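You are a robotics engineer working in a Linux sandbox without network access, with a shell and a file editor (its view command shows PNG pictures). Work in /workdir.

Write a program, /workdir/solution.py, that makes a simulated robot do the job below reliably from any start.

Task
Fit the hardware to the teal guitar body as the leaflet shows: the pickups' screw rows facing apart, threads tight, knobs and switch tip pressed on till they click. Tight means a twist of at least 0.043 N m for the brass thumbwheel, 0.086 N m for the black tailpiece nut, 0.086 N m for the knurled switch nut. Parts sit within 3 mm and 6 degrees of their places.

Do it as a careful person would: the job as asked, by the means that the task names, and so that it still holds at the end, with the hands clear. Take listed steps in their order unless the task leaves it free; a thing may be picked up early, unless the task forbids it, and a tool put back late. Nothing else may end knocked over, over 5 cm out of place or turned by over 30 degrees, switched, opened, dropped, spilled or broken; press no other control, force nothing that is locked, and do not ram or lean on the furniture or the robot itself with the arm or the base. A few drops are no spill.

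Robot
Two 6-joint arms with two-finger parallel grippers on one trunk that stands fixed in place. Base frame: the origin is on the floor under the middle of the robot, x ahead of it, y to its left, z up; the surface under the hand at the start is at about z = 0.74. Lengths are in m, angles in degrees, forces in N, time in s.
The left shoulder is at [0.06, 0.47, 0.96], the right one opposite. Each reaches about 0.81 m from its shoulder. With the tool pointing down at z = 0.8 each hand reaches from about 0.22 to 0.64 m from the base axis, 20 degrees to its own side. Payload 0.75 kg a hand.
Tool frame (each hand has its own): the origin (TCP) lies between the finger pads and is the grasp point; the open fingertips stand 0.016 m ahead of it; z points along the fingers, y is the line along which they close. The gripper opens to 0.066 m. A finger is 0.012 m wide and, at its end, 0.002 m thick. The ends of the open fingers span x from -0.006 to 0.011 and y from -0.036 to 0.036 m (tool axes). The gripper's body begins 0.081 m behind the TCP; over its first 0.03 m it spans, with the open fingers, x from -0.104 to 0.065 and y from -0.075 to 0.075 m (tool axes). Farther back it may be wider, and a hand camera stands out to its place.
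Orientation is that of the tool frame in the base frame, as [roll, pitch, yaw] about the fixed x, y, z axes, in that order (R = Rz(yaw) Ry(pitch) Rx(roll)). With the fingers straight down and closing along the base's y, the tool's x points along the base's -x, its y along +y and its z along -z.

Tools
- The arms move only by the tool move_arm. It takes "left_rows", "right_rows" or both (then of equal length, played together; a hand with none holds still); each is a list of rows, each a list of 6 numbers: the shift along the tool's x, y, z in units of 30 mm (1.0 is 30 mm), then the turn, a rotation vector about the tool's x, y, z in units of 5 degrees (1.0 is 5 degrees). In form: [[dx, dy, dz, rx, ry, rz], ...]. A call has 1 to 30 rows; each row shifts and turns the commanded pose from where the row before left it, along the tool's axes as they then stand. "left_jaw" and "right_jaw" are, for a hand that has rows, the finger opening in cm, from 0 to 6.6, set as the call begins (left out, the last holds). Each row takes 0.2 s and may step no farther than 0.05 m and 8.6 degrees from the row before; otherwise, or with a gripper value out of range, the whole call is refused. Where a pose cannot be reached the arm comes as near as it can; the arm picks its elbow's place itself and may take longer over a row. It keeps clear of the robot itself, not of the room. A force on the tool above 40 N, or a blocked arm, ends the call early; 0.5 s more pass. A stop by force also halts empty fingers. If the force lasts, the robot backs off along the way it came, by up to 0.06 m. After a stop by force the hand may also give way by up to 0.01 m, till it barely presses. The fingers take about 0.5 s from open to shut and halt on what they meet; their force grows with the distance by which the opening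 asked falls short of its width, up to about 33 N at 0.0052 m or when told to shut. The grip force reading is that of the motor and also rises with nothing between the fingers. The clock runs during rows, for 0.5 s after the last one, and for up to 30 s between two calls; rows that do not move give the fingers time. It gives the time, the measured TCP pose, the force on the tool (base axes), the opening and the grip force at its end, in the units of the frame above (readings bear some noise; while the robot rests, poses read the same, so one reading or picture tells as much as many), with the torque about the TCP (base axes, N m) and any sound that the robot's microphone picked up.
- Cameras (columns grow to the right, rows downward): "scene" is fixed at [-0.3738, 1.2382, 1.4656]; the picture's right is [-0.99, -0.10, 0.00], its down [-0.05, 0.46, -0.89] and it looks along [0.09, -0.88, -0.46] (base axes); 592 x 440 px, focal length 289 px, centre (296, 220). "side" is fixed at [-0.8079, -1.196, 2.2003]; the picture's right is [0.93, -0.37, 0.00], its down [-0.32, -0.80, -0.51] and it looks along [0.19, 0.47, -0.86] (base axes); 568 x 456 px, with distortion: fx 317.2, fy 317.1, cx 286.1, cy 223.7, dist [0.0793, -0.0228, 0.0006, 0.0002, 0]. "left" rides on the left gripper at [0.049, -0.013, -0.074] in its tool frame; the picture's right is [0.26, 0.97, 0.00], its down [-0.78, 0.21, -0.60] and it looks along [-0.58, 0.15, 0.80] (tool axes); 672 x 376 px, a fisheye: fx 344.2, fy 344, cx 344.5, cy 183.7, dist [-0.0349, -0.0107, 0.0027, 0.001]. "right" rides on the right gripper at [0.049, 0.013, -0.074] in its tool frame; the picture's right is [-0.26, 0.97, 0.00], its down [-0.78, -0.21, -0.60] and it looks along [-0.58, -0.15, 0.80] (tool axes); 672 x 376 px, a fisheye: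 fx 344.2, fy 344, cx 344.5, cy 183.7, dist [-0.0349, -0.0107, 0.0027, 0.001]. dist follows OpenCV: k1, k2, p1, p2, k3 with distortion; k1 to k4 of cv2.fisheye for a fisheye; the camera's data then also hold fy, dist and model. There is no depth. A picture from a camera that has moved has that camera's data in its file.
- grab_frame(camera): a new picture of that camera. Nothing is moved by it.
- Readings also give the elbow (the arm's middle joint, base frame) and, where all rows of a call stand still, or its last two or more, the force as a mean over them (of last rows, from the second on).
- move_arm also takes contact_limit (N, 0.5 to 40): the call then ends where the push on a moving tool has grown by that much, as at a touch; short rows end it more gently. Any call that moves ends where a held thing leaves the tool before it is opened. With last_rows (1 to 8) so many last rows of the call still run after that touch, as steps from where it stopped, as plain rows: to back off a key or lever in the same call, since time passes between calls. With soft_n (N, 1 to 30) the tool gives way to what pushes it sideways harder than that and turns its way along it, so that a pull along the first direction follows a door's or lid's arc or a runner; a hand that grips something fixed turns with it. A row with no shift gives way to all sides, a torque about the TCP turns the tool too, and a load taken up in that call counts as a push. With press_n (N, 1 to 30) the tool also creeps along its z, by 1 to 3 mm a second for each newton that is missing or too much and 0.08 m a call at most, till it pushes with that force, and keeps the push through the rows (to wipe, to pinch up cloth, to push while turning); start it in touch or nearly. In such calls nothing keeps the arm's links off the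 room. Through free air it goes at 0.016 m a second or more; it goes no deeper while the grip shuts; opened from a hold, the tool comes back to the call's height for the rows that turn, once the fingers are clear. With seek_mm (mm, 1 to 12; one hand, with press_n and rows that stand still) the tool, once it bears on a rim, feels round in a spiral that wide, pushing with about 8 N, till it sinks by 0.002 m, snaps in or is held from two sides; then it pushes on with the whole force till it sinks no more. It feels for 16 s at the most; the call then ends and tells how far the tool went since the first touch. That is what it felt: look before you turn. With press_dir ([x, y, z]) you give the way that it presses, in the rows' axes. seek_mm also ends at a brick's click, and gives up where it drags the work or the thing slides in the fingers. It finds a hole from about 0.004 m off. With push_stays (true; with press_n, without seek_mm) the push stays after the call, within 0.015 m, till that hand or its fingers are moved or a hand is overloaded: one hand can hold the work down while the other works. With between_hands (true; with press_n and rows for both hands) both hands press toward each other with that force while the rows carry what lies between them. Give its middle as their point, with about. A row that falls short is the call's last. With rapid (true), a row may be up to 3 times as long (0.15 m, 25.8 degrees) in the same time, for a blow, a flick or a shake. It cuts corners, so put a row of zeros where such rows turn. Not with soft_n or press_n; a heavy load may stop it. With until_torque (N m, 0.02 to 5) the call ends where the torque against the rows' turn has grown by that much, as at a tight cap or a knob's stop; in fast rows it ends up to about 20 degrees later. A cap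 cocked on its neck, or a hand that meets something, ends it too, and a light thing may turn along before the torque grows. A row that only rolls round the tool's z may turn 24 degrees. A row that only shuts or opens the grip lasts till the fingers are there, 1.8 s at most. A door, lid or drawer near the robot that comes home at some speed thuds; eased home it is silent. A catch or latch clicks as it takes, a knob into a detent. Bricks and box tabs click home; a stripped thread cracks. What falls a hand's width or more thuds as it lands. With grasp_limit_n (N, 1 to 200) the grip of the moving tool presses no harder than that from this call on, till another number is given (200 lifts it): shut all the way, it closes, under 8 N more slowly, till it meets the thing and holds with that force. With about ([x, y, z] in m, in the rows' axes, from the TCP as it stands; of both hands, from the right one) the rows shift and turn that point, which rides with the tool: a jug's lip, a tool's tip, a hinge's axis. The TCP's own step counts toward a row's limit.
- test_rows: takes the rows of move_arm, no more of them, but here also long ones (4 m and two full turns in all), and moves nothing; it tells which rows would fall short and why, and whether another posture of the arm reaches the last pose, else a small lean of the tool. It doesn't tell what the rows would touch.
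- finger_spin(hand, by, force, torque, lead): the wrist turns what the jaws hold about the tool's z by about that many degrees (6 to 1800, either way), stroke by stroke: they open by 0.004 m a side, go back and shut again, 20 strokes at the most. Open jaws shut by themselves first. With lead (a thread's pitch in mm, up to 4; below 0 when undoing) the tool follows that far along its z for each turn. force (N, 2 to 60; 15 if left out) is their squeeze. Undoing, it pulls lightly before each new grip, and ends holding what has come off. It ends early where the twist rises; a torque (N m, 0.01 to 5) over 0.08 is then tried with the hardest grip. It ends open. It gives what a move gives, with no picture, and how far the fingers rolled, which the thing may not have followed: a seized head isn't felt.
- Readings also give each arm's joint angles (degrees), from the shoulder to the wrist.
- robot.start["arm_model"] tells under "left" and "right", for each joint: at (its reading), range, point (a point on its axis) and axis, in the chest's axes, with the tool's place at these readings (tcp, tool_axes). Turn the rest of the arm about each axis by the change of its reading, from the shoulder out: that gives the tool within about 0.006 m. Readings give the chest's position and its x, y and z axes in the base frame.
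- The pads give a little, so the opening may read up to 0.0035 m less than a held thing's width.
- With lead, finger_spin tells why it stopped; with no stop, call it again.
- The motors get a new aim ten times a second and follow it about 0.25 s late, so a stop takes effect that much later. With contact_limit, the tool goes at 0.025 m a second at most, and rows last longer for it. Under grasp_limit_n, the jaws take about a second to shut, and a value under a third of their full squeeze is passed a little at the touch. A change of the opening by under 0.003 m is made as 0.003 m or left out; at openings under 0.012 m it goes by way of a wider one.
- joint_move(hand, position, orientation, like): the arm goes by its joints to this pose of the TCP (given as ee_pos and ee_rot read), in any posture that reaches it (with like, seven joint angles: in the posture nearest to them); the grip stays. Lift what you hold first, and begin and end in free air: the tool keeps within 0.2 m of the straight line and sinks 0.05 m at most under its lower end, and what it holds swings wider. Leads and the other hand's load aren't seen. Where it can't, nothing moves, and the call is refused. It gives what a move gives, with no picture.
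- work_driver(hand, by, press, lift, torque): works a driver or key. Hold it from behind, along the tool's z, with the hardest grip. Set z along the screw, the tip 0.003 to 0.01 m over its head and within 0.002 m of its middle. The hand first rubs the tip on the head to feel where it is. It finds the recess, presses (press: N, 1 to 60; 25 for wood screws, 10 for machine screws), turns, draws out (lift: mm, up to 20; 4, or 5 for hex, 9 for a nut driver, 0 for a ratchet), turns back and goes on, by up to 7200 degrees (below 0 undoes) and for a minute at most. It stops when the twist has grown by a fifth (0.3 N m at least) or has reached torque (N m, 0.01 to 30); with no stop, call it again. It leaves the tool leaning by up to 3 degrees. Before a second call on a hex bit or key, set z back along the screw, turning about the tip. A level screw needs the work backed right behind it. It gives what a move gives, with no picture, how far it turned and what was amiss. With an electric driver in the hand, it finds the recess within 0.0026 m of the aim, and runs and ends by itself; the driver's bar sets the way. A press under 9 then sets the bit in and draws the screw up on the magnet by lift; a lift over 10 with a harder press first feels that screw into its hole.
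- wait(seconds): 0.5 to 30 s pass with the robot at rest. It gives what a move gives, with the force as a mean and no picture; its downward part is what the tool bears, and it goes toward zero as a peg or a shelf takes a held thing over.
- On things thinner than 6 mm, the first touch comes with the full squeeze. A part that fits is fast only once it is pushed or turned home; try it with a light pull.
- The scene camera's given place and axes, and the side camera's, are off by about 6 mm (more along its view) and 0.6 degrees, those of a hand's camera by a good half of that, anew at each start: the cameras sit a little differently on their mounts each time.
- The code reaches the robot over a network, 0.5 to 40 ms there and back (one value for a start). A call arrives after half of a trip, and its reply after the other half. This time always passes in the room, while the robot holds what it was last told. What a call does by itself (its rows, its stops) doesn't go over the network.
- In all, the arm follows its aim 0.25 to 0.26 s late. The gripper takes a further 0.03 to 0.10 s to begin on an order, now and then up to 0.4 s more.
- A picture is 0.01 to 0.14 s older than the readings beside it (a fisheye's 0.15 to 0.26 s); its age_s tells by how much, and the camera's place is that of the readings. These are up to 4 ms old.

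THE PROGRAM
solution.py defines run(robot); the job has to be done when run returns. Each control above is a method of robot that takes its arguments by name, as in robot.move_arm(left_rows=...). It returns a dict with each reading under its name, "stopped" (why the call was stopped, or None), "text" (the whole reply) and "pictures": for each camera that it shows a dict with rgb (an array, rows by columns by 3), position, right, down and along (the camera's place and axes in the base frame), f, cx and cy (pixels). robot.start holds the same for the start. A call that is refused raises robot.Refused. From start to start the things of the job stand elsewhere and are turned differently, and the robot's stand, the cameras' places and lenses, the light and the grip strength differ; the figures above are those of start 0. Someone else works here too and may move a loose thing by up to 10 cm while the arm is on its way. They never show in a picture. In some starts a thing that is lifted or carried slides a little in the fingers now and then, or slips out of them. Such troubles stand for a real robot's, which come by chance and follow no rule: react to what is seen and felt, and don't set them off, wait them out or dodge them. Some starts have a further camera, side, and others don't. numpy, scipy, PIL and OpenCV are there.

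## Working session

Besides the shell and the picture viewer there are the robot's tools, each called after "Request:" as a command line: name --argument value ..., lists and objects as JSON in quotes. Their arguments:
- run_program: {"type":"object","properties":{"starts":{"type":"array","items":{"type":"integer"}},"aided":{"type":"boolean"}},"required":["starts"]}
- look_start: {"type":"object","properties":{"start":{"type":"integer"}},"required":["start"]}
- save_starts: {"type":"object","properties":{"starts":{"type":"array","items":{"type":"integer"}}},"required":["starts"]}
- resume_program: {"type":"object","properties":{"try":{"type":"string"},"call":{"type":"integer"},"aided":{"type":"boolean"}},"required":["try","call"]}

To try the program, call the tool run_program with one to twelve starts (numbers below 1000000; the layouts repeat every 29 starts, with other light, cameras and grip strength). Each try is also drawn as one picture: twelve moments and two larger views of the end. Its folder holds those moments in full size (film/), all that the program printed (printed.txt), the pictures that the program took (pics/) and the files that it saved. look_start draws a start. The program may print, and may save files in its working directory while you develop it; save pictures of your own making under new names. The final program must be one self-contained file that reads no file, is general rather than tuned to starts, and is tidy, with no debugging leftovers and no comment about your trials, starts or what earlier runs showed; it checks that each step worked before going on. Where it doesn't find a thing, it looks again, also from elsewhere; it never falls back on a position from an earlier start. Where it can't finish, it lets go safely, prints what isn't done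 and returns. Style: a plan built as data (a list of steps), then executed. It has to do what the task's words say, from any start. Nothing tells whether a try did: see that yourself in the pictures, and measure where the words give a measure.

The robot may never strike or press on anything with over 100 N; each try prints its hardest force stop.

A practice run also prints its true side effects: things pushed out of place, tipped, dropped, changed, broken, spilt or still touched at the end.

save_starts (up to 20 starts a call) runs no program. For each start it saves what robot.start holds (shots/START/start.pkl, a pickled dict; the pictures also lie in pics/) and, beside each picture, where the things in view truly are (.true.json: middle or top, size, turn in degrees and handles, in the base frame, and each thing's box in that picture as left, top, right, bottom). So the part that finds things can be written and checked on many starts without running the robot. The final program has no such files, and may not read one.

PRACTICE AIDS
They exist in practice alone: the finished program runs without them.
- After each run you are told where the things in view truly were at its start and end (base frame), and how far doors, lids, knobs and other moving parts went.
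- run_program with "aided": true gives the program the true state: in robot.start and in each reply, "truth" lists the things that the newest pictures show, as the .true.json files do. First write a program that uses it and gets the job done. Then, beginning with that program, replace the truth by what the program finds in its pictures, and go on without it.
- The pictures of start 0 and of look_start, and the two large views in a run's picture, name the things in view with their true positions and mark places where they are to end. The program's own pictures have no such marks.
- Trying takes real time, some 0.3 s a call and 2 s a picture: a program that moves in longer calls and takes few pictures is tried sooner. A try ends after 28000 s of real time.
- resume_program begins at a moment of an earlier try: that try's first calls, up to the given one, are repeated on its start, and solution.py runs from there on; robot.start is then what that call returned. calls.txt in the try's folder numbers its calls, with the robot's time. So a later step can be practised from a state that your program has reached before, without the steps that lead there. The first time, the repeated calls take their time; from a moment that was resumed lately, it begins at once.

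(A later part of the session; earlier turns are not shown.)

```bash
cd /workdir; cat dev/src/h_shop.py
```

```text
# ---------------------------------------------------------------- the workshop

SIGHT = unit(np.array([-0.36, 0.0, 0.93]))    # in the tool's axes: the camera's clearest line of sight


def vantage(arm, point, distance, heading=0.0, lean=-8, roll=0.0):
    """A pose from which the arm's camera sees a point, leaning and standing back as far as its reach demands."""
    toward = bearing(np.array(point) - arm.shoulder)
    for extra, back in itertools.product(range(0, 41, 2), (0, 15, 30)):
        tool = shift(*point) @ turn(z=toward) @ turn(x=roll) @ turn(z=-toward) @ tool_pose((0, 0, 0), toward + heading, lean + extra, toward)
        sight = turn(y=-back * extra / 60)[:3, :3] @ SIGHT
        tool = tool @ shift(*-(arm.mount[:3, 3] + distance * sight))
        tool = raised(tool, max(CRUISE + FINGERTIP - tool[2, 3], 0))
        if np.isfinite(arm.effort(tool)):
            return tool
    return None


class Workshop:
    """What is known about the bench, and the ways to look at it."""

    def __init__(self, robot, parts):
        self.robot, self.parts = robot, parts
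        self.arms = [Arm(robot, name) for name in ("left", "right")]
        self.busy = self.arms[0]
        self.body = None
        self.things = []
        self.spots = []     # where on the table parts lay at first
        self.misses = []    # things that turned out not to be where they seemed
        self.drawn = 0.0    # how far the body's neck end has been drawn toward the robot

    def look(self, arm):
        picture = Picture(arm, self.robot.grab_frame(camera=arm.name)["pictures"][arm.name])
        keep(picture)  # dev
        return picture

    def take_turn(self, arm):
        """Gets the other arm out of the way."""
        self.arms[1 - self.arms.index(arm)].park()
        self.busy = arm

    def calibrate(self):
        """Looks at the guitar body from many postures, which tells where it lies and how each arm is out of true."""
        body, sightings = shift(450, 20, TOP) @ turn(z=-90), []
        for arm in self.arms:
            self.take_turn(arm)
            arm.travel(vantage(arm, (400, -330 * arm.side, TABLE), 230), jaw=OPEN, rest=1)
            first = self.look(arm)
            red, green, blue = first.rgb.transpose(2, 0, 1) + 1
            wood = (red > 70) & (abs(blue / red - 0.57) < 0.1) & (abs(green / red - 0.78) < 0.07)
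            arm.tint = WOOD / np.median(first.rgb[wood], axis=0)
            near, far = ((-70, -35), (40, 0)) if arm.side < 0 else ((55, -25), (-50, 0))
            views = [(near, 230, 0, 0, 0), (near, 160, 70, 0, 0), (near, 160, -70, 0, 0), (near, 160, 140 * arm.side, 0, 0),
                     (near, 170, 0, 0, 25), (near, 170, 0, 0, -25), (far, 160, 20, 25, 0), ((-60 * -arm.side - 20, -90), 160, -20 * arm.side, -12, 0)]
            pictures, known = [], len(sightings)
            for spot, *view in views:
                tool = vantage(arm, apply(body, [*spot, 0]), *view)
                if tool is None:
                    continue
                arm.move(tool, step=35, rest=1)
                picture = self.look(arm)
                pictures.append(picture)
                if len(pictures) == 1:
                    measure_mount(arm, [first, picture])
                    picture.place()
                guess = body
                if not sightings:
                    guess = match_body(picture, body, 150, range(-24, 25, 3), (-12, 0, 12))
                elif len(sightings) < known + 3:
                    guess = match_body(picture, body, 36, range(-6, 7, 3), (-10, 0, 10))
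                sighting = sight_body(picture, guess)
                if sighting:
                    sightings.append(sighting)
                    body, errors = calibrate(sightings, body)
                log(arm.name, sighting is not None, offset(tool, arm.tool), arm.reply['t'])  # dev
            if len(sightings) < known + 4:
                raise Hopeless(f"the {arm.name} camera did not find the guitar body")
        log(body[:2, 3], bearing(body[:2, 0]), errors, *[np.r_[a.zero, a.base] for a in self.arms], [a.tint for a in self.arms])  # dev
        self.body = body

    def survey(self, arm, spots, distance=230, aside=0):
        """Pictures of some spots on the table."""
        self.take_turn(arm)
        pictures = []
        for x, y in spots:
            tool = vantage(arm, (x, y, TABLE), distance, aside - 0.7 * bearing(np.array([x, y]) - arm.shoulder[:2]))
            if tool is not None:
                arm.travel(tool, jaw=OPEN, rest=1)
                pictures.append(self.look(arm))
        return pictures

    def survey_bench(self, aside=0):
        x, y = self.body[:2, 3]
        left = [(x - 190, y + 70), (310, y + 210), (300, y + 340), (450, y + 320), (590, y + 320), (710, y + 310), (650, y + 190)]
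        right = [(x - 190, y - 90), (300, y - 280), (310, y - 460), (460, y - 460), (610, y - 460), (710, y - 420),
                 (710, y - 300), (650, y - 190), (580, y - 310), (450, y - 310)]
        return self.survey(self.arms[1], right, aside=aside) + self.survey(self.arms[0], left, aside=aside)

    def relief(self, without=None):
        return Relief(self.body, [thing for thing in self.things if thing is not without and thing.held is None])

    def search(self, pictures, kind, level):
        """Parts of a kind, other than the known ones, that the pictures show on the table or on the body: (merit, thing)."""
        relief = self.relief()
        screens = self.screens(level) + [apply(self.body, solid) for solid in FIXTURES]
        centre, half = self.body[:2, 3], (180, 220)
        if level == TABLE:
            centre, half = (530, self.body[1, 3] - 60), (350, 520)
            screens.append(apply(self.body, prism(BODY_OUTLINE, -40, 0)))
        views = [(picture, picture.screened(screens)) for picture in pictures]

        def free(spots):
            return (abs(relief.heights[relief.cells(spots)] - level) < 1) & (abs(spots[..., 1] - self.body[1, 3] + 70) < 505)

        found = []
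        for score, place in likely_places(views, kind, np.r_[centre, level + (RAILS if kind is GUARD and level == TABLE else 0)], half, free):
            fitted = fit_lying(best_view(views, kind, place), kind, place)
            if free(fitted.pose[:2, 3]):
                thing = Thing(kind, raised(fitted.pose, max(place[2, 3] - fitted.pose[2, 3], 0)), level == TOP)
                misses = sum(miss.kind is kind and apart(miss.pose, thing.pose) < 15 for miss in self.misses)
                found.append((score * fitted.quality * kind.credit ** 0.5 * 0.7 ** misses, thing))
        return found

    def spot(self, pictures, attitudes, levels=(TABLE,), likely=()):
        """The parts in some attitudes that are not yet known, preferably near some likely points: (merit, thing), best first."""
        found = [(merit * (0.7 if likely and min(apart(thing.pose, place) for place in likely) > 130 else 1), thing)
                 for kind in attitudes for level in levels for merit, thing in self.search(pictures, kind, level)]
        log('  spot', attitudes[0].name, *['%.2f%s' % (m, 'L' * attitudes.index(t.kind) + 'B' * t.aboard) for m, t in sorted(found, key=lambda entry: -entry[0])[:6]])  # dev
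        return sorted(found, key=lambda entry: -entry[0])

    def take_stock(self, aside=0):
        """Surveys the bench and lists anew the parts that lie on it, the largest first; returns the pictures."""
        pictures = self.survey_bench(aside)
        self.things = [thing for thing in self.things if thing.aboard or thing.kind in (LEAFLET, RAIL)]
        if not self.things:
            views = [(picture, picture.screened([apply(self.body, prism(BODY_OUTLINE, -40, 0))])) for picture in pictures]
            places = likely_places(views, LEAFLET, np.array([700, self.body[1, 3], TABLE]), (90, 220), angles=np.arange(-10, 10.1, 1))
            self.things.append(Thing(LEAFLET, places[0][1] if places else self.body @ shift(0, 185, TABLE - TOP) @ turn(z=90)))
        for kind in sorted(dict.fromkeys(self.parts), key=lambda kind: (kind is KNOB, -kind.radius)):
            missing = self.parts.count(kind) - sum(thing.kind.name == kind.name for thing in self.things)
            if missing:
                found = self.spot(pictures, ATTITUDES[TIP] if kind is TIP else [kind])
                self.things += [thing for merit, thing in found[:missing] if merit > 0.3]
        self.spots = self.spots or [thing.pose[:3, 3] * [1, 1, 0] + TABLE * UP for thing in self.things[1:] if thing.kind.height > 4]
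        return pictures

    def loose(self, kind):
        """The nearest known part of a kind that is not yet fitted, if there is one."""
        things = [thing for thing in self.things if thing.kind.name == kind.name and not thing.fitted]
        return min(things, key=lambda thing: thing.pose[0, 3], default=None)

    def vacant(self, thing):
        """The spots on the table that are now free for a small part."""
        others = np.vstack([solid for other in self.things if other is not thing for solid in other.solids])
        return [spot for spot in self.spots if thing.kind.radius < 20 and np.hypot(*(others - spot)[:, :2].T).min() > 40]

    def nearer_arm(self, point):
        return min(self.arms, key=lambda arm: np.linalg.norm(point - arm.shoulder))

    def look_at(self, point, aside, distance=230):
        """A picture from above of a point and what is around it."""
        pictures = self.survey(self.nearer_arm(point), [point[:2]], distance + np.clip(point[2] - TABLE, 0, 47), aside)
        for picture in pictures:
            self.locate_body(picture, point)
        return pictures

    def identify(self, thing, kinds, least):
        """Looks at a part that may have fallen over from several sides; tells whether it is there in one of some attitudes."""
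        point = np.r_[np.vstack(thing.solids).mean(0)[:2], TOP if thing.aboard else TABLE]
        pictures = [picture for aside in (0, 90, -90, 150) for picture in self.look_at(point, aside, 150)]
        if len(pictures) > 1:
            screens = self.screens(point[2] + 4, thing)
            merit, kind, place = fit_attitude([(picture, picture.screened(screens)) for picture in pictures], kinds, point)
            log('  identify', kind.name, kinds.index(kind), '%.2f' % merit, place[:3, 3], bearing(place[:2, 0]), [p.n for p in pictures])  # dev
            if merit < least:
                self.misses.append(thing)
                return False
            thing.kind, thing.pose, thing.sure = kind, place, kind.righted is not None
        return True

    def confirm(self, candidates, kinds, least):
        """The best of some candidates (merit, thing) that bears a closer look; those tried are struck off the list."""
        for _ in range(3):
            merit, thing = max(candidates, key=lambda entry: entry[0], default=(0, None))
            if merit < least:
                break
            candidates[:] = [entry for entry in candidates if apart(entry[1].pose, thing.pose) > 15]
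            if len(kinds) == 1 or self.identify(thing, kinds, max(0.3, 0.74 - merit)):
                self.things.append(thing)
                return thing
        return None

    def find(self, kind, likely=()):
        """Looks for one more part of a kind: around some likely places, over the body, and then all over the bench from several sides."""
        kinds, pictures, candidates = ATTITUDES.get(kind, [kind]), [], []
        corners = [self.body @ shift(x, y) for x in (-110, 90) for y in (-60, 60)]
        for aside, place in [*itertools.product((0, 70, -70), likely), *itertools.product((0,), corners)]:
            pictures += self.look_at(place[:3, 3], aside)
            candidates += self.spot(pictures, kinds, (TABLE, TOP), likely)[:2] if pictures else []
            if thing := self.confirm(candidates, kinds, 0.38):
                return thing
        if thing := len(kinds) > 1 and self.confirm(candidates, kinds, 0.25):
            return thing
        for aside in (0, 50, -50):
            bench = self.take_stock(aside)
            if thing := self.loose(kind) or self.confirm(self.spot(pictures + bench, kinds, (TABLE, TOP), likely), kinds, 0.2):
                return thing
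        raise Hopeless(f"a {kind.name} is nowhere to be seen")

    def screens(self, level, without=None):
        """The solids of the known things that reach above a level."""
        return [solid for thing in self.things if thing is not without for solid in thing.solids if solid[:, 2].max() > level]

    def view_of(self, picture, thing):
        lowest = min(apply(thing.pose, shape[:, :3])[:, 2].max() for _, shape in thing.kind.features)
        return picture, picture.screened(self.screens(lowest + 0.5, thing))

    def landmarks(self, picture, kinds):
        """Views of the fitted parts of some kinds, as features of the body."""
        def edges_of(thing):
            seat = inverse(self.body) @ thing.pose
            return lambda body, _: thing.kind.edges(body @ seat, picture)
        return [(*self.view_of(picture, thing), edges_of(thing)) for thing in self.things if thing.fitted and thing.kind in kinds]

    def locate_body(self, picture, focus, host=None):
        """Brings the body's pose up to date, most exactly at a point on it; a fitted host has the last word."""
        views = [(picture, picture.screened(self.screens(TOP), 4), body_edges), *self.landmarks(picture, (RING, TAILPIECE, CAP_NUT, PANEL))]
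        found = fit(views, self.body, (2, 2, 0.8, 0.15, 0.15, 0.6), (10, 6, 4, 3, 2))
        for guess in (lambda: self.body, lambda: match_body(picture, self.body, 105, range(-18, 19, 3))):
            if found.quality < 0.6 and found.seen > 25:
                wider = fit(views, guess(), (8, 8, 0.8, 0.15, 0.15, 3), (30, 22, 14, 10, 6, 4, 3, 2))
                found = wider if wider.matched > found.matched + 15 and wider.quality > 0.55 else found
        log('    body', offset(self.body, found.pose), found.matched, found.seen)  # dev
        if host:
            refined = fit(self.landmarks(picture, (host,)), found.pose if found.sound else self.body, (1.5, 1.5, 0.8, 0.15, 0.15, 0.4), (8, 5, 3, 2))
            found = refined if refined.sound else found
            log('    host', offset(self.body, refined.pose), refined.matched, refined.seen)  # dev
        if not found.sound:
            return False
        point, level = apply(inverse(self.body), focus), turn(z=bearing(found.pose[:2, 0]))
        x, y, z = apply(found.pose, point) - apply(level, point)
        picture.arm.base[2] += TOP - z
        picture.place()
        self.move_body(shift(x, y, TOP) @ level)
        return True

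    def move_body(self, body):
        for thing in self.things:
            if thing.aboard and thing.held is None:
                thing.pose = body @ inverse(self.body) @ thing.pose
        self.body = body
```

```bash
cd /workdir; cat dev/src/e_parts.py dev/src/f_search.py
```

```text
# ---------------------------------------------------------------- the parts
# A part's frame lies in the middle of its underside; the fingers close along its x.

def softened(polygon, reach):
    share = np.linspace(0, 1, 5)[:, None]
    return np.vstack([b + reach * (unit(a - b) * (1 - share) ** 2 + unit(c - b) * share ** 2)
                      for a, b, c in zip(np.roll(polygon, 1, 0), polygon, np.roll(polygon, -1, 0))])


def bores(diameter, z, centres=((0, 0),)):
    return np.vstack([rim(disc(diameter) + centre, z, 1.2, hole=True) for centre in centres])


def underside(edges):
    return edges * [1, 1, 1, -1, -1, -1, 1, 1, -1]


def ears(diameter, distance, z):
    arc = rim(disc(diameter), z, 1.2)
    return np.vstack([carried(turn(z=angle) @ shift(y=distance), arc[arc[:, 1] > -3]) for angle in (0, 180)])


@dataclass(eq=False)
class Kind:
    name: str
    colour: str         # the look of the part as a whole
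    features: list      # (look, edges) or (look, corners of a convex solid)
    solids: list        # convex solids that make up the part
    width: float        # between the pads
    grip: float         # height of the fingertips over the underside
    period: float = 0   # turn after which it is the same again; 0 if it is round
    holds: tuple = (0,)     # where along y it may be held
    face: np.ndarray = None     # corners of what shows its colour from above, if not its first feature
    hollow: np.ndarray = None   # outline of a wide opening through it
    righted: tuple = None   # for a fallen part: its kind when it has been turned up once, and that kind's frame in this one
    credit: float = 1.0     # less where its edges would fit the standing part too
    pitch: float = 0.0      # of a row of like features along y

    def __post_init__(self):
        self.face = self.features[0][1][:, :3] if self.face is None else self.face

    def edges(self, where, picture):
        eye = picture.camera[:3, 3]
        shapes = [(look, carried(where, shape)) for look, shape in self.features]
        return [(look, outline_of(shape, eye, 0.008) if shape.shape[1] == 3 else shape[(unit(eye - shape[:, :3]) * shape[:, 6:]).sum(1) > 0.25])
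                for look, shape in shapes]

    def fit(self, views, guess, doubt, spans, axes=None):
        """Fits the part to views (picture, mask); a row of screws also matches when a step off, so the next steps are tried too."""
        views = [(*view, self.edges) for view in views]
        best = fit(views, guess, doubt, spans, axes)
        for step in (self.pitch, -self.pitch) if self.pitch else ():
            while (other := fit(views, best.pose @ shift(y=step), doubt, (5, 3, 2), axes)).evidence > best.evidence + 3:
                best = other
        return best

    @property
    def corners(self):
        return np.vstack(self.solids)

    @property
    def height(self):
        return self.corners[:, 2].max()

    @property
    def radius(self):
        return np.hypot(*self.corners[:, :2].T).max()


RAILS = 8.0     # the height of the strips of wood that the thin parts lie on
SCREWS = [(9.5, 10.4 * k) for k in np.arange(6) - 2.5]
SHAFTS = [(0, 38.0 * k) for k in np.arange(4) - 1.5]
GUARD_OUTLINE = softened(np.array([(-29.5, -63.9), (10.5, -54.4), (22.6, 6.3), (26.4, 56.8), (3.9, 57.4), (-29.5, 44.3)]), 6) + [3, 0]
GUARD_HOLES = [(-2.5, -39.1), (13.6, 36.5)]
SADDLES = np.vstack([rim(rounded(9.5, 8.6, 0.3, 1) + [0, 10.24 * k], 10.5, 2.6, hole=True) for k in np.arange(6) - 2.5])
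KNOB_SHAPE = lathe((19, 0), (19, 14), (17, 16.3), (12, 18.2), (3, 19))
TIP_SHAPE = lathe((9.9, 0), (11.4, 5), (11.4, 13.7), (6.6, 17.9))

PICKUP = Kind("pickup", "pale", [("pale", rim(rounded(37.6, 69.6, 3.2), 22.6, 2)), ("bright", bores(5.9, 23.5, SCREWS))],
              [prism(rounded(38, 70, 4), 0, 24)], 38, 15, 360, (0, -10, 10), pitch=10.4)
RING = Kind("pickup ring", "pale", [("bright", rim(rounded(49.4, 81.3, 4.2), 8, 2)), ("bright", rim(rounded(38.8, 70.8, 2), 8, 2, hole=True))],
            [prism(rounded(49.4, 81.3, 4.2), 0, 8)], 49.4, 2.5, 180, (0, -10, 10), hollow=rounded(38.8, 70.8, 2))
BRIDGE = Kind("bridge", "mixed", [("pale", ears(13.4, 37, 10.5)), ("bright", bores(5.1, 10.5, [(0, -37), (0, 37)])),
                                  ("bright", SADDLES[abs(SADDLES[:, 0]) > 2.5])],
              [prism(rounded(13.6, 87.6, 6.8), 0, 10.5), prism(rounded(6, 62, 1), 10, 14)], 12.6, 3, 180, (0, -10, 10), pitch=10.24)
TAILPIECE = Kind("tailpiece", "pale", [("pale", ears(18.4, 41, 7.5)), ("bright", bores(6.7, 7.5, [(0, -41), (0, 41)]))],
                 [prism(rounded(19, 101, 9.5), 0, 7.5), prism(rounded(17, 61, 1), 7, 14)], 16, 3, 180, (0, -10, 10))
PANEL = Kind("control panel", "pale", [("bright", rim(rounded(34, 158, 17, 12), 18, 3))]
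             + [("gold", lathe((5.8, 22), (5.8, 31), (4.8, 31.5)) + [*at, 0]) for at in SHAFTS],
             [prism(rounded(34, 158, 17), 15, 18), prism(rounded(22, 136, 11), 0, 15)]
             + [lathe((10, 18), (6, 31.5)) + [*at, 0] for at in SHAFTS], 34, 13, 180, (0, -19, 19, -38, 38))
JACK = Kind("output jack", "pale", [("pale", rim(disc(30), 16.3, 1.5)), ("pale", rim(disc(14.2), 25.5, 1.2)), ("bright", bores(6.1, 25.5))],
            [lathe((30, 14), (30, 16.3)), lathe((15, 0), (15, 25.5))], 30, 11)
WHEEL = Kind("thumbwheel", "gold", [("gold", lathe((20.4, 3.3), (20.4, 8))), ("any", rim(disc(20.6), 8, 1.5)), ("gold", bores(4.8, 8))],
             [lathe((21, 0), (21, 8))], 20.6, 2.5)
CAP_NUT = Kind("tailpiece nut", "black", [("black", lathe((17.8, 0), (17.8, 11.5), (13.5, 13.5)))], [lathe((18, 0), (18, 13.5))], 17.8, 5)
KNOB = Kind("knob", "pale", [("chrome", lathe((18.4, 14.5), (17, 16.3), (12, 18.2), (3, 19))), ("any", KNOB_SHAPE)], [KNOB_SHAPE], 19, 5,
            face=lathe((16.6, 14.5), (13, 17.6)))
GUARD = Kind("pickguard", "black", [("black", prism(GUARD_OUTLINE, 0, 3)), ("bright", bores(5.2, 3, GUARD_HOLES))],
             [prism(GUARD_OUTLINE, 0, 3)], 53, -1, 360, (14,))
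PLATE = Kind("switch plate", "pale", [("bright", rim(disc(33.7), 2, 1.5)), ("bright", bores(12.9, 2))], [lathe((34, 0), (34, 2))], 33.7, 0, hollow=disc(12.9))
SWITCH_NUT = Kind("switch nut", "pale", [("any", lathe((18.6, 0), (18.6, 7))), ("any", bores(12.2, 7))], [lathe((19, 0), (19, 7))], 18.6, 2,
                  face=lathe((18.2, 7)), hollow=disc(12.2))
TIP = Kind("switch tip", "gold", [("gold", TIP_SHAPE)], [TIP_SHAPE], 11.6, 7)
RAIL = Kind("rail", "bare", [], [prism(rounded(10, 90, 1), 0, RAILS)], 10, 0, 180, face=prism(rounded(10, 90, 1), 0, RAILS))
LEAFLET = Kind("leaflet", "pale", [("pale", rim(rounded(14, 422, 1) + [7, 0]))],
               [prism(rounded(200 - x, 428, 1, 1) + [96 + x / 2, 0], 0, 16 + 1.85 * x) for x in range(0, 150, 10)], 14, 0, 360)


def resting(frame, corners):
    return raised(frame, -apply(frame, corners)[:, 2].min())


def fallen(kind, frame, features, width, grip, period, righted, credit):
    shapes, solids = [(look, carried(frame, shape)) for look, shape in features], [apply(frame, solid) for solid in kind.solids]
    return Kind(kind.name, kind.colour, shapes, solids, width, grip, period, righted=righted, credit=credit)


def toppled(kind, middle, tilts, features, credit=1.0):
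    """The kinds of a round part as it stands and as it lies at some tilts; lying, it is held at the height middle of its axis."""
    kinds, last = [kind], np.eye(4)
    for angle in tilts:
        frame = resting(turn(x=angle) @ shift(z=-middle), kind.corners)
        grip = max(apply(frame, middle * UP)[2] - 4.7, 0.5)
        kinds.append(fallen(kind, frame, features, kind.width, grip, 360 * (angle < 180), (kinds[-1], frame @ inverse(last)), credit))
        last = frame
    return kinds


def rolled(kind, features):
    """The kinds of a long part as it stands and as it lies on its flank; it is righted by setting it on its edge, from where it tips back."""
    frame = resting(turn(y=90) @ shift(z=-kind.height / 2), kind.corners)
    on_edge = raised(resting(turn(y=40), kind.corners), 1.5)
    return [kind, fallen(kind, frame, features, kind.height, max(kind.width / 2 - 2, 6), 360, (kind, frame @ inverse(on_edge)), 0.7)]


ATTITUDES = {kinds[0]: kinds for kinds in (
    toppled(TIP, 9, (90,), [("gold", TIP_SHAPE), ("any", rim(disc(6.6), 17.9, 1.2)), ("any", underside(rim(disc(9.9), 0, 1.8)))]),
    toppled(KNOB, 8, (90,), [("any", KNOB_SHAPE), ("any", underside(rim(disc(18.6), 0, 2))), ("bright", underside(bores(5.5, 0)))]),
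    toppled(CAP_NUT, 8, (88,), CAP_NUT.features),
    toppled(JACK, 15.2, (65, 135, 180), [("any", JACK.solids[0]), ("any", underside(rim(disc(15), 0, 1.5))), ("any", rim(disc(14.2), 25.5, 1.5)),
                                         ("bright", bores(6.1, 25.5))], 0.65),
    rolled(BRIDGE, [("any", prism(rounded(12.6, 87, 5), 0, 10.5)), *(("gold", prism(rounded(5, 7.5, 1) + [0, 10.24 * k], 10.5, 14)) for k in np.arange(6) - 2.5)]),
    rolled(TAILPIECE, [("any", TAILPIECE.solids[0]), ("any", prism(rounded(16, 61, 1), 0, 14))]),
    rolled(PICKUP, [("any", prism(rounded(37.4, 69.4, 3.6), 0, 23.6)), ("bright", bores(5.9, 23.5, SCREWS))]),
)}


@dataclass(eq=False)
class Thing:
    kind: Kind
    pose: np.ndarray
    aboard: bool = False    # on the guitar body
    started: bool = False   # on its thread or shaft
    turned: float = 0.0     # how far it has been turned on its thread
    firm: int = 0           # in how many strokes running it has met the twist
    escapes: int = 0        # how often the fingers have lost it while turning it
    spins: bool = False     # it turns without getting tight
    clicked: bool = False
    fitted: bool = False
    sure: bool = False      # which way round it lies has been settled from several sides
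    held: np.ndarray = None     # its pose in the frame of the tool that holds it
    taken: np.ndarray = None    # the same when the fingers shut
    source: np.ndarray = None   # where it was last picked up, in the body's frame

    @property
    def solids(self):
        return [apply(self.pose, solid) for solid in self.kind.solids]


# ---------------------------------------------------------------- finding parts

def mosaic(views, look, frame, half, pitch):
    """A plan of the xy plane of a frame, from the pictures that see each spot best."""
    total, weights = 0.0, 1e-9
    for picture, hidden in views:
        flat, distance = plan_view(picture, np.dstack([picture.layer(look), 1 - hidden.astype(np.float32)]), frame, half, pitch)
        weight = (flat[..., 1] > 0.99) * ((picture.camera[2, 3] - frame[2, 3]) / distance) ** 4 * (200 / distance) ** 2 * (distance < 420)
        total, weights = total + weight * flat[..., 0], weights + weight
    return (total / weights).astype(np.float32)


def stencils(kind, angles, pitch):
    """For each turn of a part, weights that add up its face and take away its surroundings."""
    outline = kind.face[:, :2]
    size = 2 * int((np.hypot(*outline.T).max() + 8) / pitch) + 1

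    def depth_in(polygon):
        fine = np.zeros((3 * size, 3 * size), np.uint8)
        cv2.fillPoly(fine, [cv2.convexHull(np.round(3 * (polygon / pitch + size // 2) + 1).astype(np.int32))], 1)
        return (ndimage.distance_transform_edt(fine) - ndimage.distance_transform_edt(1 - fine)) * pitch / 3

    depth = depth_in(outline)
    face, band = depth > 0, (depth < -2) & (depth > -6)
    band = band / band.sum() * (1 if kind is LEAFLET else 1.5)
    if kind.hollow is not None:
        depth = depth_in(kind.hollow)
        face, band = face & (depth < 0), 0.7 * band + 0.4 * (depth > 1.5) / (depth > 1.5).sum()
    fine, middle = (9 * (face / face.sum() - band)).astype(np.float32), (1.5 * size - 0.5,) * 2
    return [cv2.resize(cv2.warpAffine(fine, cv2.getRotationMatrix2D(middle, -angle, 1), fine.shape), (size, size),
                       interpolation=cv2.INTER_AREA) for angle in angles]


def likely_places(views, kind, centre, half, free=None, angles=None, count=7):
    """Where on a level surface, within half of centre, the pictures look most like a part: (score, pose), best first."""
    pitch = np.clip(kind.radius / 16, 1.5, 3)
    frame = shift(*centre) @ shift(z=(kind.face[:, 2].min() + kind.face[:, 2].max()) / 2)
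    wide = np.ceil((np.array(half) + min(kind.radius, 90) + 8) / pitch) * pitch
    plan = mosaic(views, kind.colour, frame, wide, pitch)
    if angles is None:
        angles = np.linspace(0, kind.period, int(kind.period * max(kind.radius, 20) / 320), endpoint=False) if kind.period else [0]
    scores = np.array([cv2.filter2D(plan, -1, stencil, borderType=cv2.BORDER_CONSTANT) for stencil in stencils(kind, angles, pitch)])
    spots = np.indices(plan.shape).transpose(1, 2, 0)[..., ::-1] * pitch - wide
    best, found = scores.max(0) * (abs(spots) <= half).all(-1), []
    if free:
        best *= free(spots + centre[:2])
    for _ in range(count):
        _, score, _, (column, row) = cv2.minMaxLoc(best)
        if score < 0.12:
            break
        found.append((score, shift(*centre) @ shift(*spots[row, column]) @ turn(z=angles[scores[:, row, column].argmax()])))
        cv2.circle(best, (column, row), int(max(kind.width, 0.8 * kind.radius) / pitch), 0, -1)
    return found


def best_view(views, kind, place):
    """The picture that shows most of a part, and largest."""
    def merit(view):
        picture, hidden = view
        clear = 1 - sample(hidden, picture.project(apply(place, kind.corners))[None], 1).mean()
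        way = picture.camera[:3, 3] - place[:3, 3]
        return clear ** 3 * way[2] / (way @ way)
    return max(views, key=merit)


def fit_lying(view, kind, guess, spans=(8, 5, 3, 2), sure=False):
    """Fits a part that lies about: either way round if its ends differ, and aslant if it will not fit level."""
    guesses = [guess, guess @ turn(z=180)] if kind.period == 360 and not sure else [guess]
    spin = 6 if kind.period else 0.1
    fits = [kind.fit([view], start, (5, 5, 1, 0.3, 0.3, spin), spans, np.eye(4)) for start in guesses]
    best = fits[-1] if fits[-1].evidence > fits[0].evidence + 1 else fits[0]
    if kind.height < 4 and best.quality < 0.85:
        for angle in range(0, 360, 60):
            start = raised(best.pose, 5) @ turn(z=angle) @ turn(x=14) @ turn(z=-angle)
            slanted = kind.fit([view], start, (5, 5, 3, 10, 10, spin), (12, 8, 5, 3, 2, 2), np.eye(4))
            if slanted.quality > best.quality + 0.08:
                best = slanted
    return best


def fit_attitude(views, kinds, point):
    """In which of some attitudes a part lies over a point, by several views: (merit, kind, pose)."""
    found = []
    for kind in kinds:
        middle = (kind.corners.min(0) + kind.corners.max(0)) / 2 * [1, 1, 0]
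        for angle in np.arange(0, kind.period or 1, 15):
            start = shift(*point) @ turn(z=angle) @ shift(*-middle)
            fits = [kind.fit([view], start, (4, 4, 0.7, 0.3, 0.3, 6 if kind.period else 0.1), (16, 12, 8, 5, 3, 2), np.eye(4)) for view in views]
            best = max(fits, key=lambda each: each.evidence).pose
            merit = kind.credit * sum(each.matched for each in fits) / (sum(each.seen for each in fits) + 20)
            found.append((merit, kind, pose((*best[:2, 3], point[2]), best[:3, :3])))
    return max(found, key=lambda entry: entry[0])


def fit_held(picture, kind, guess):
    """Fits a part that the fingers hold; where it does not fit, it may have slid or swivelled between them."""
    swivel = 8 if kind.height < 4 else 1.5 if kind.period else 0.4
    views, spin = [(picture, picture.hidden)], 0.6 if kind.period else 0.1
    best = kind.fit(views, guess, (1.5, 0.3, 0.6, 0.3, swivel, spin), (10, 6, 4, 3, 2), picture.tool)
    if best.quality < 0.7:
        pivot = picture.tool @ shift(3, 0, 12)
        for slide, angle in itertools.product((0, -4, 4, -9, 9), (0, -15, 15)):
            start = pivot @ shift(x=slide) @ turn(y=angle) @ inverse(pivot) @ guess
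            doubt = (3, 0.5, 3, 1.5, 8, 3) if kind.period else (3, 0.5, 1.5, 0.5, 4 if angle else 0.4, spin)
            slid = kind.fit(views, start, doubt, (16, 10, 6, 4, 3, 2), picture.tool)
            if slid.matched > 1.15 * best.matched + 3 and slid.quality > (0.6 if kind.period or not angle else 0.8):
                best = slid
    return best
```

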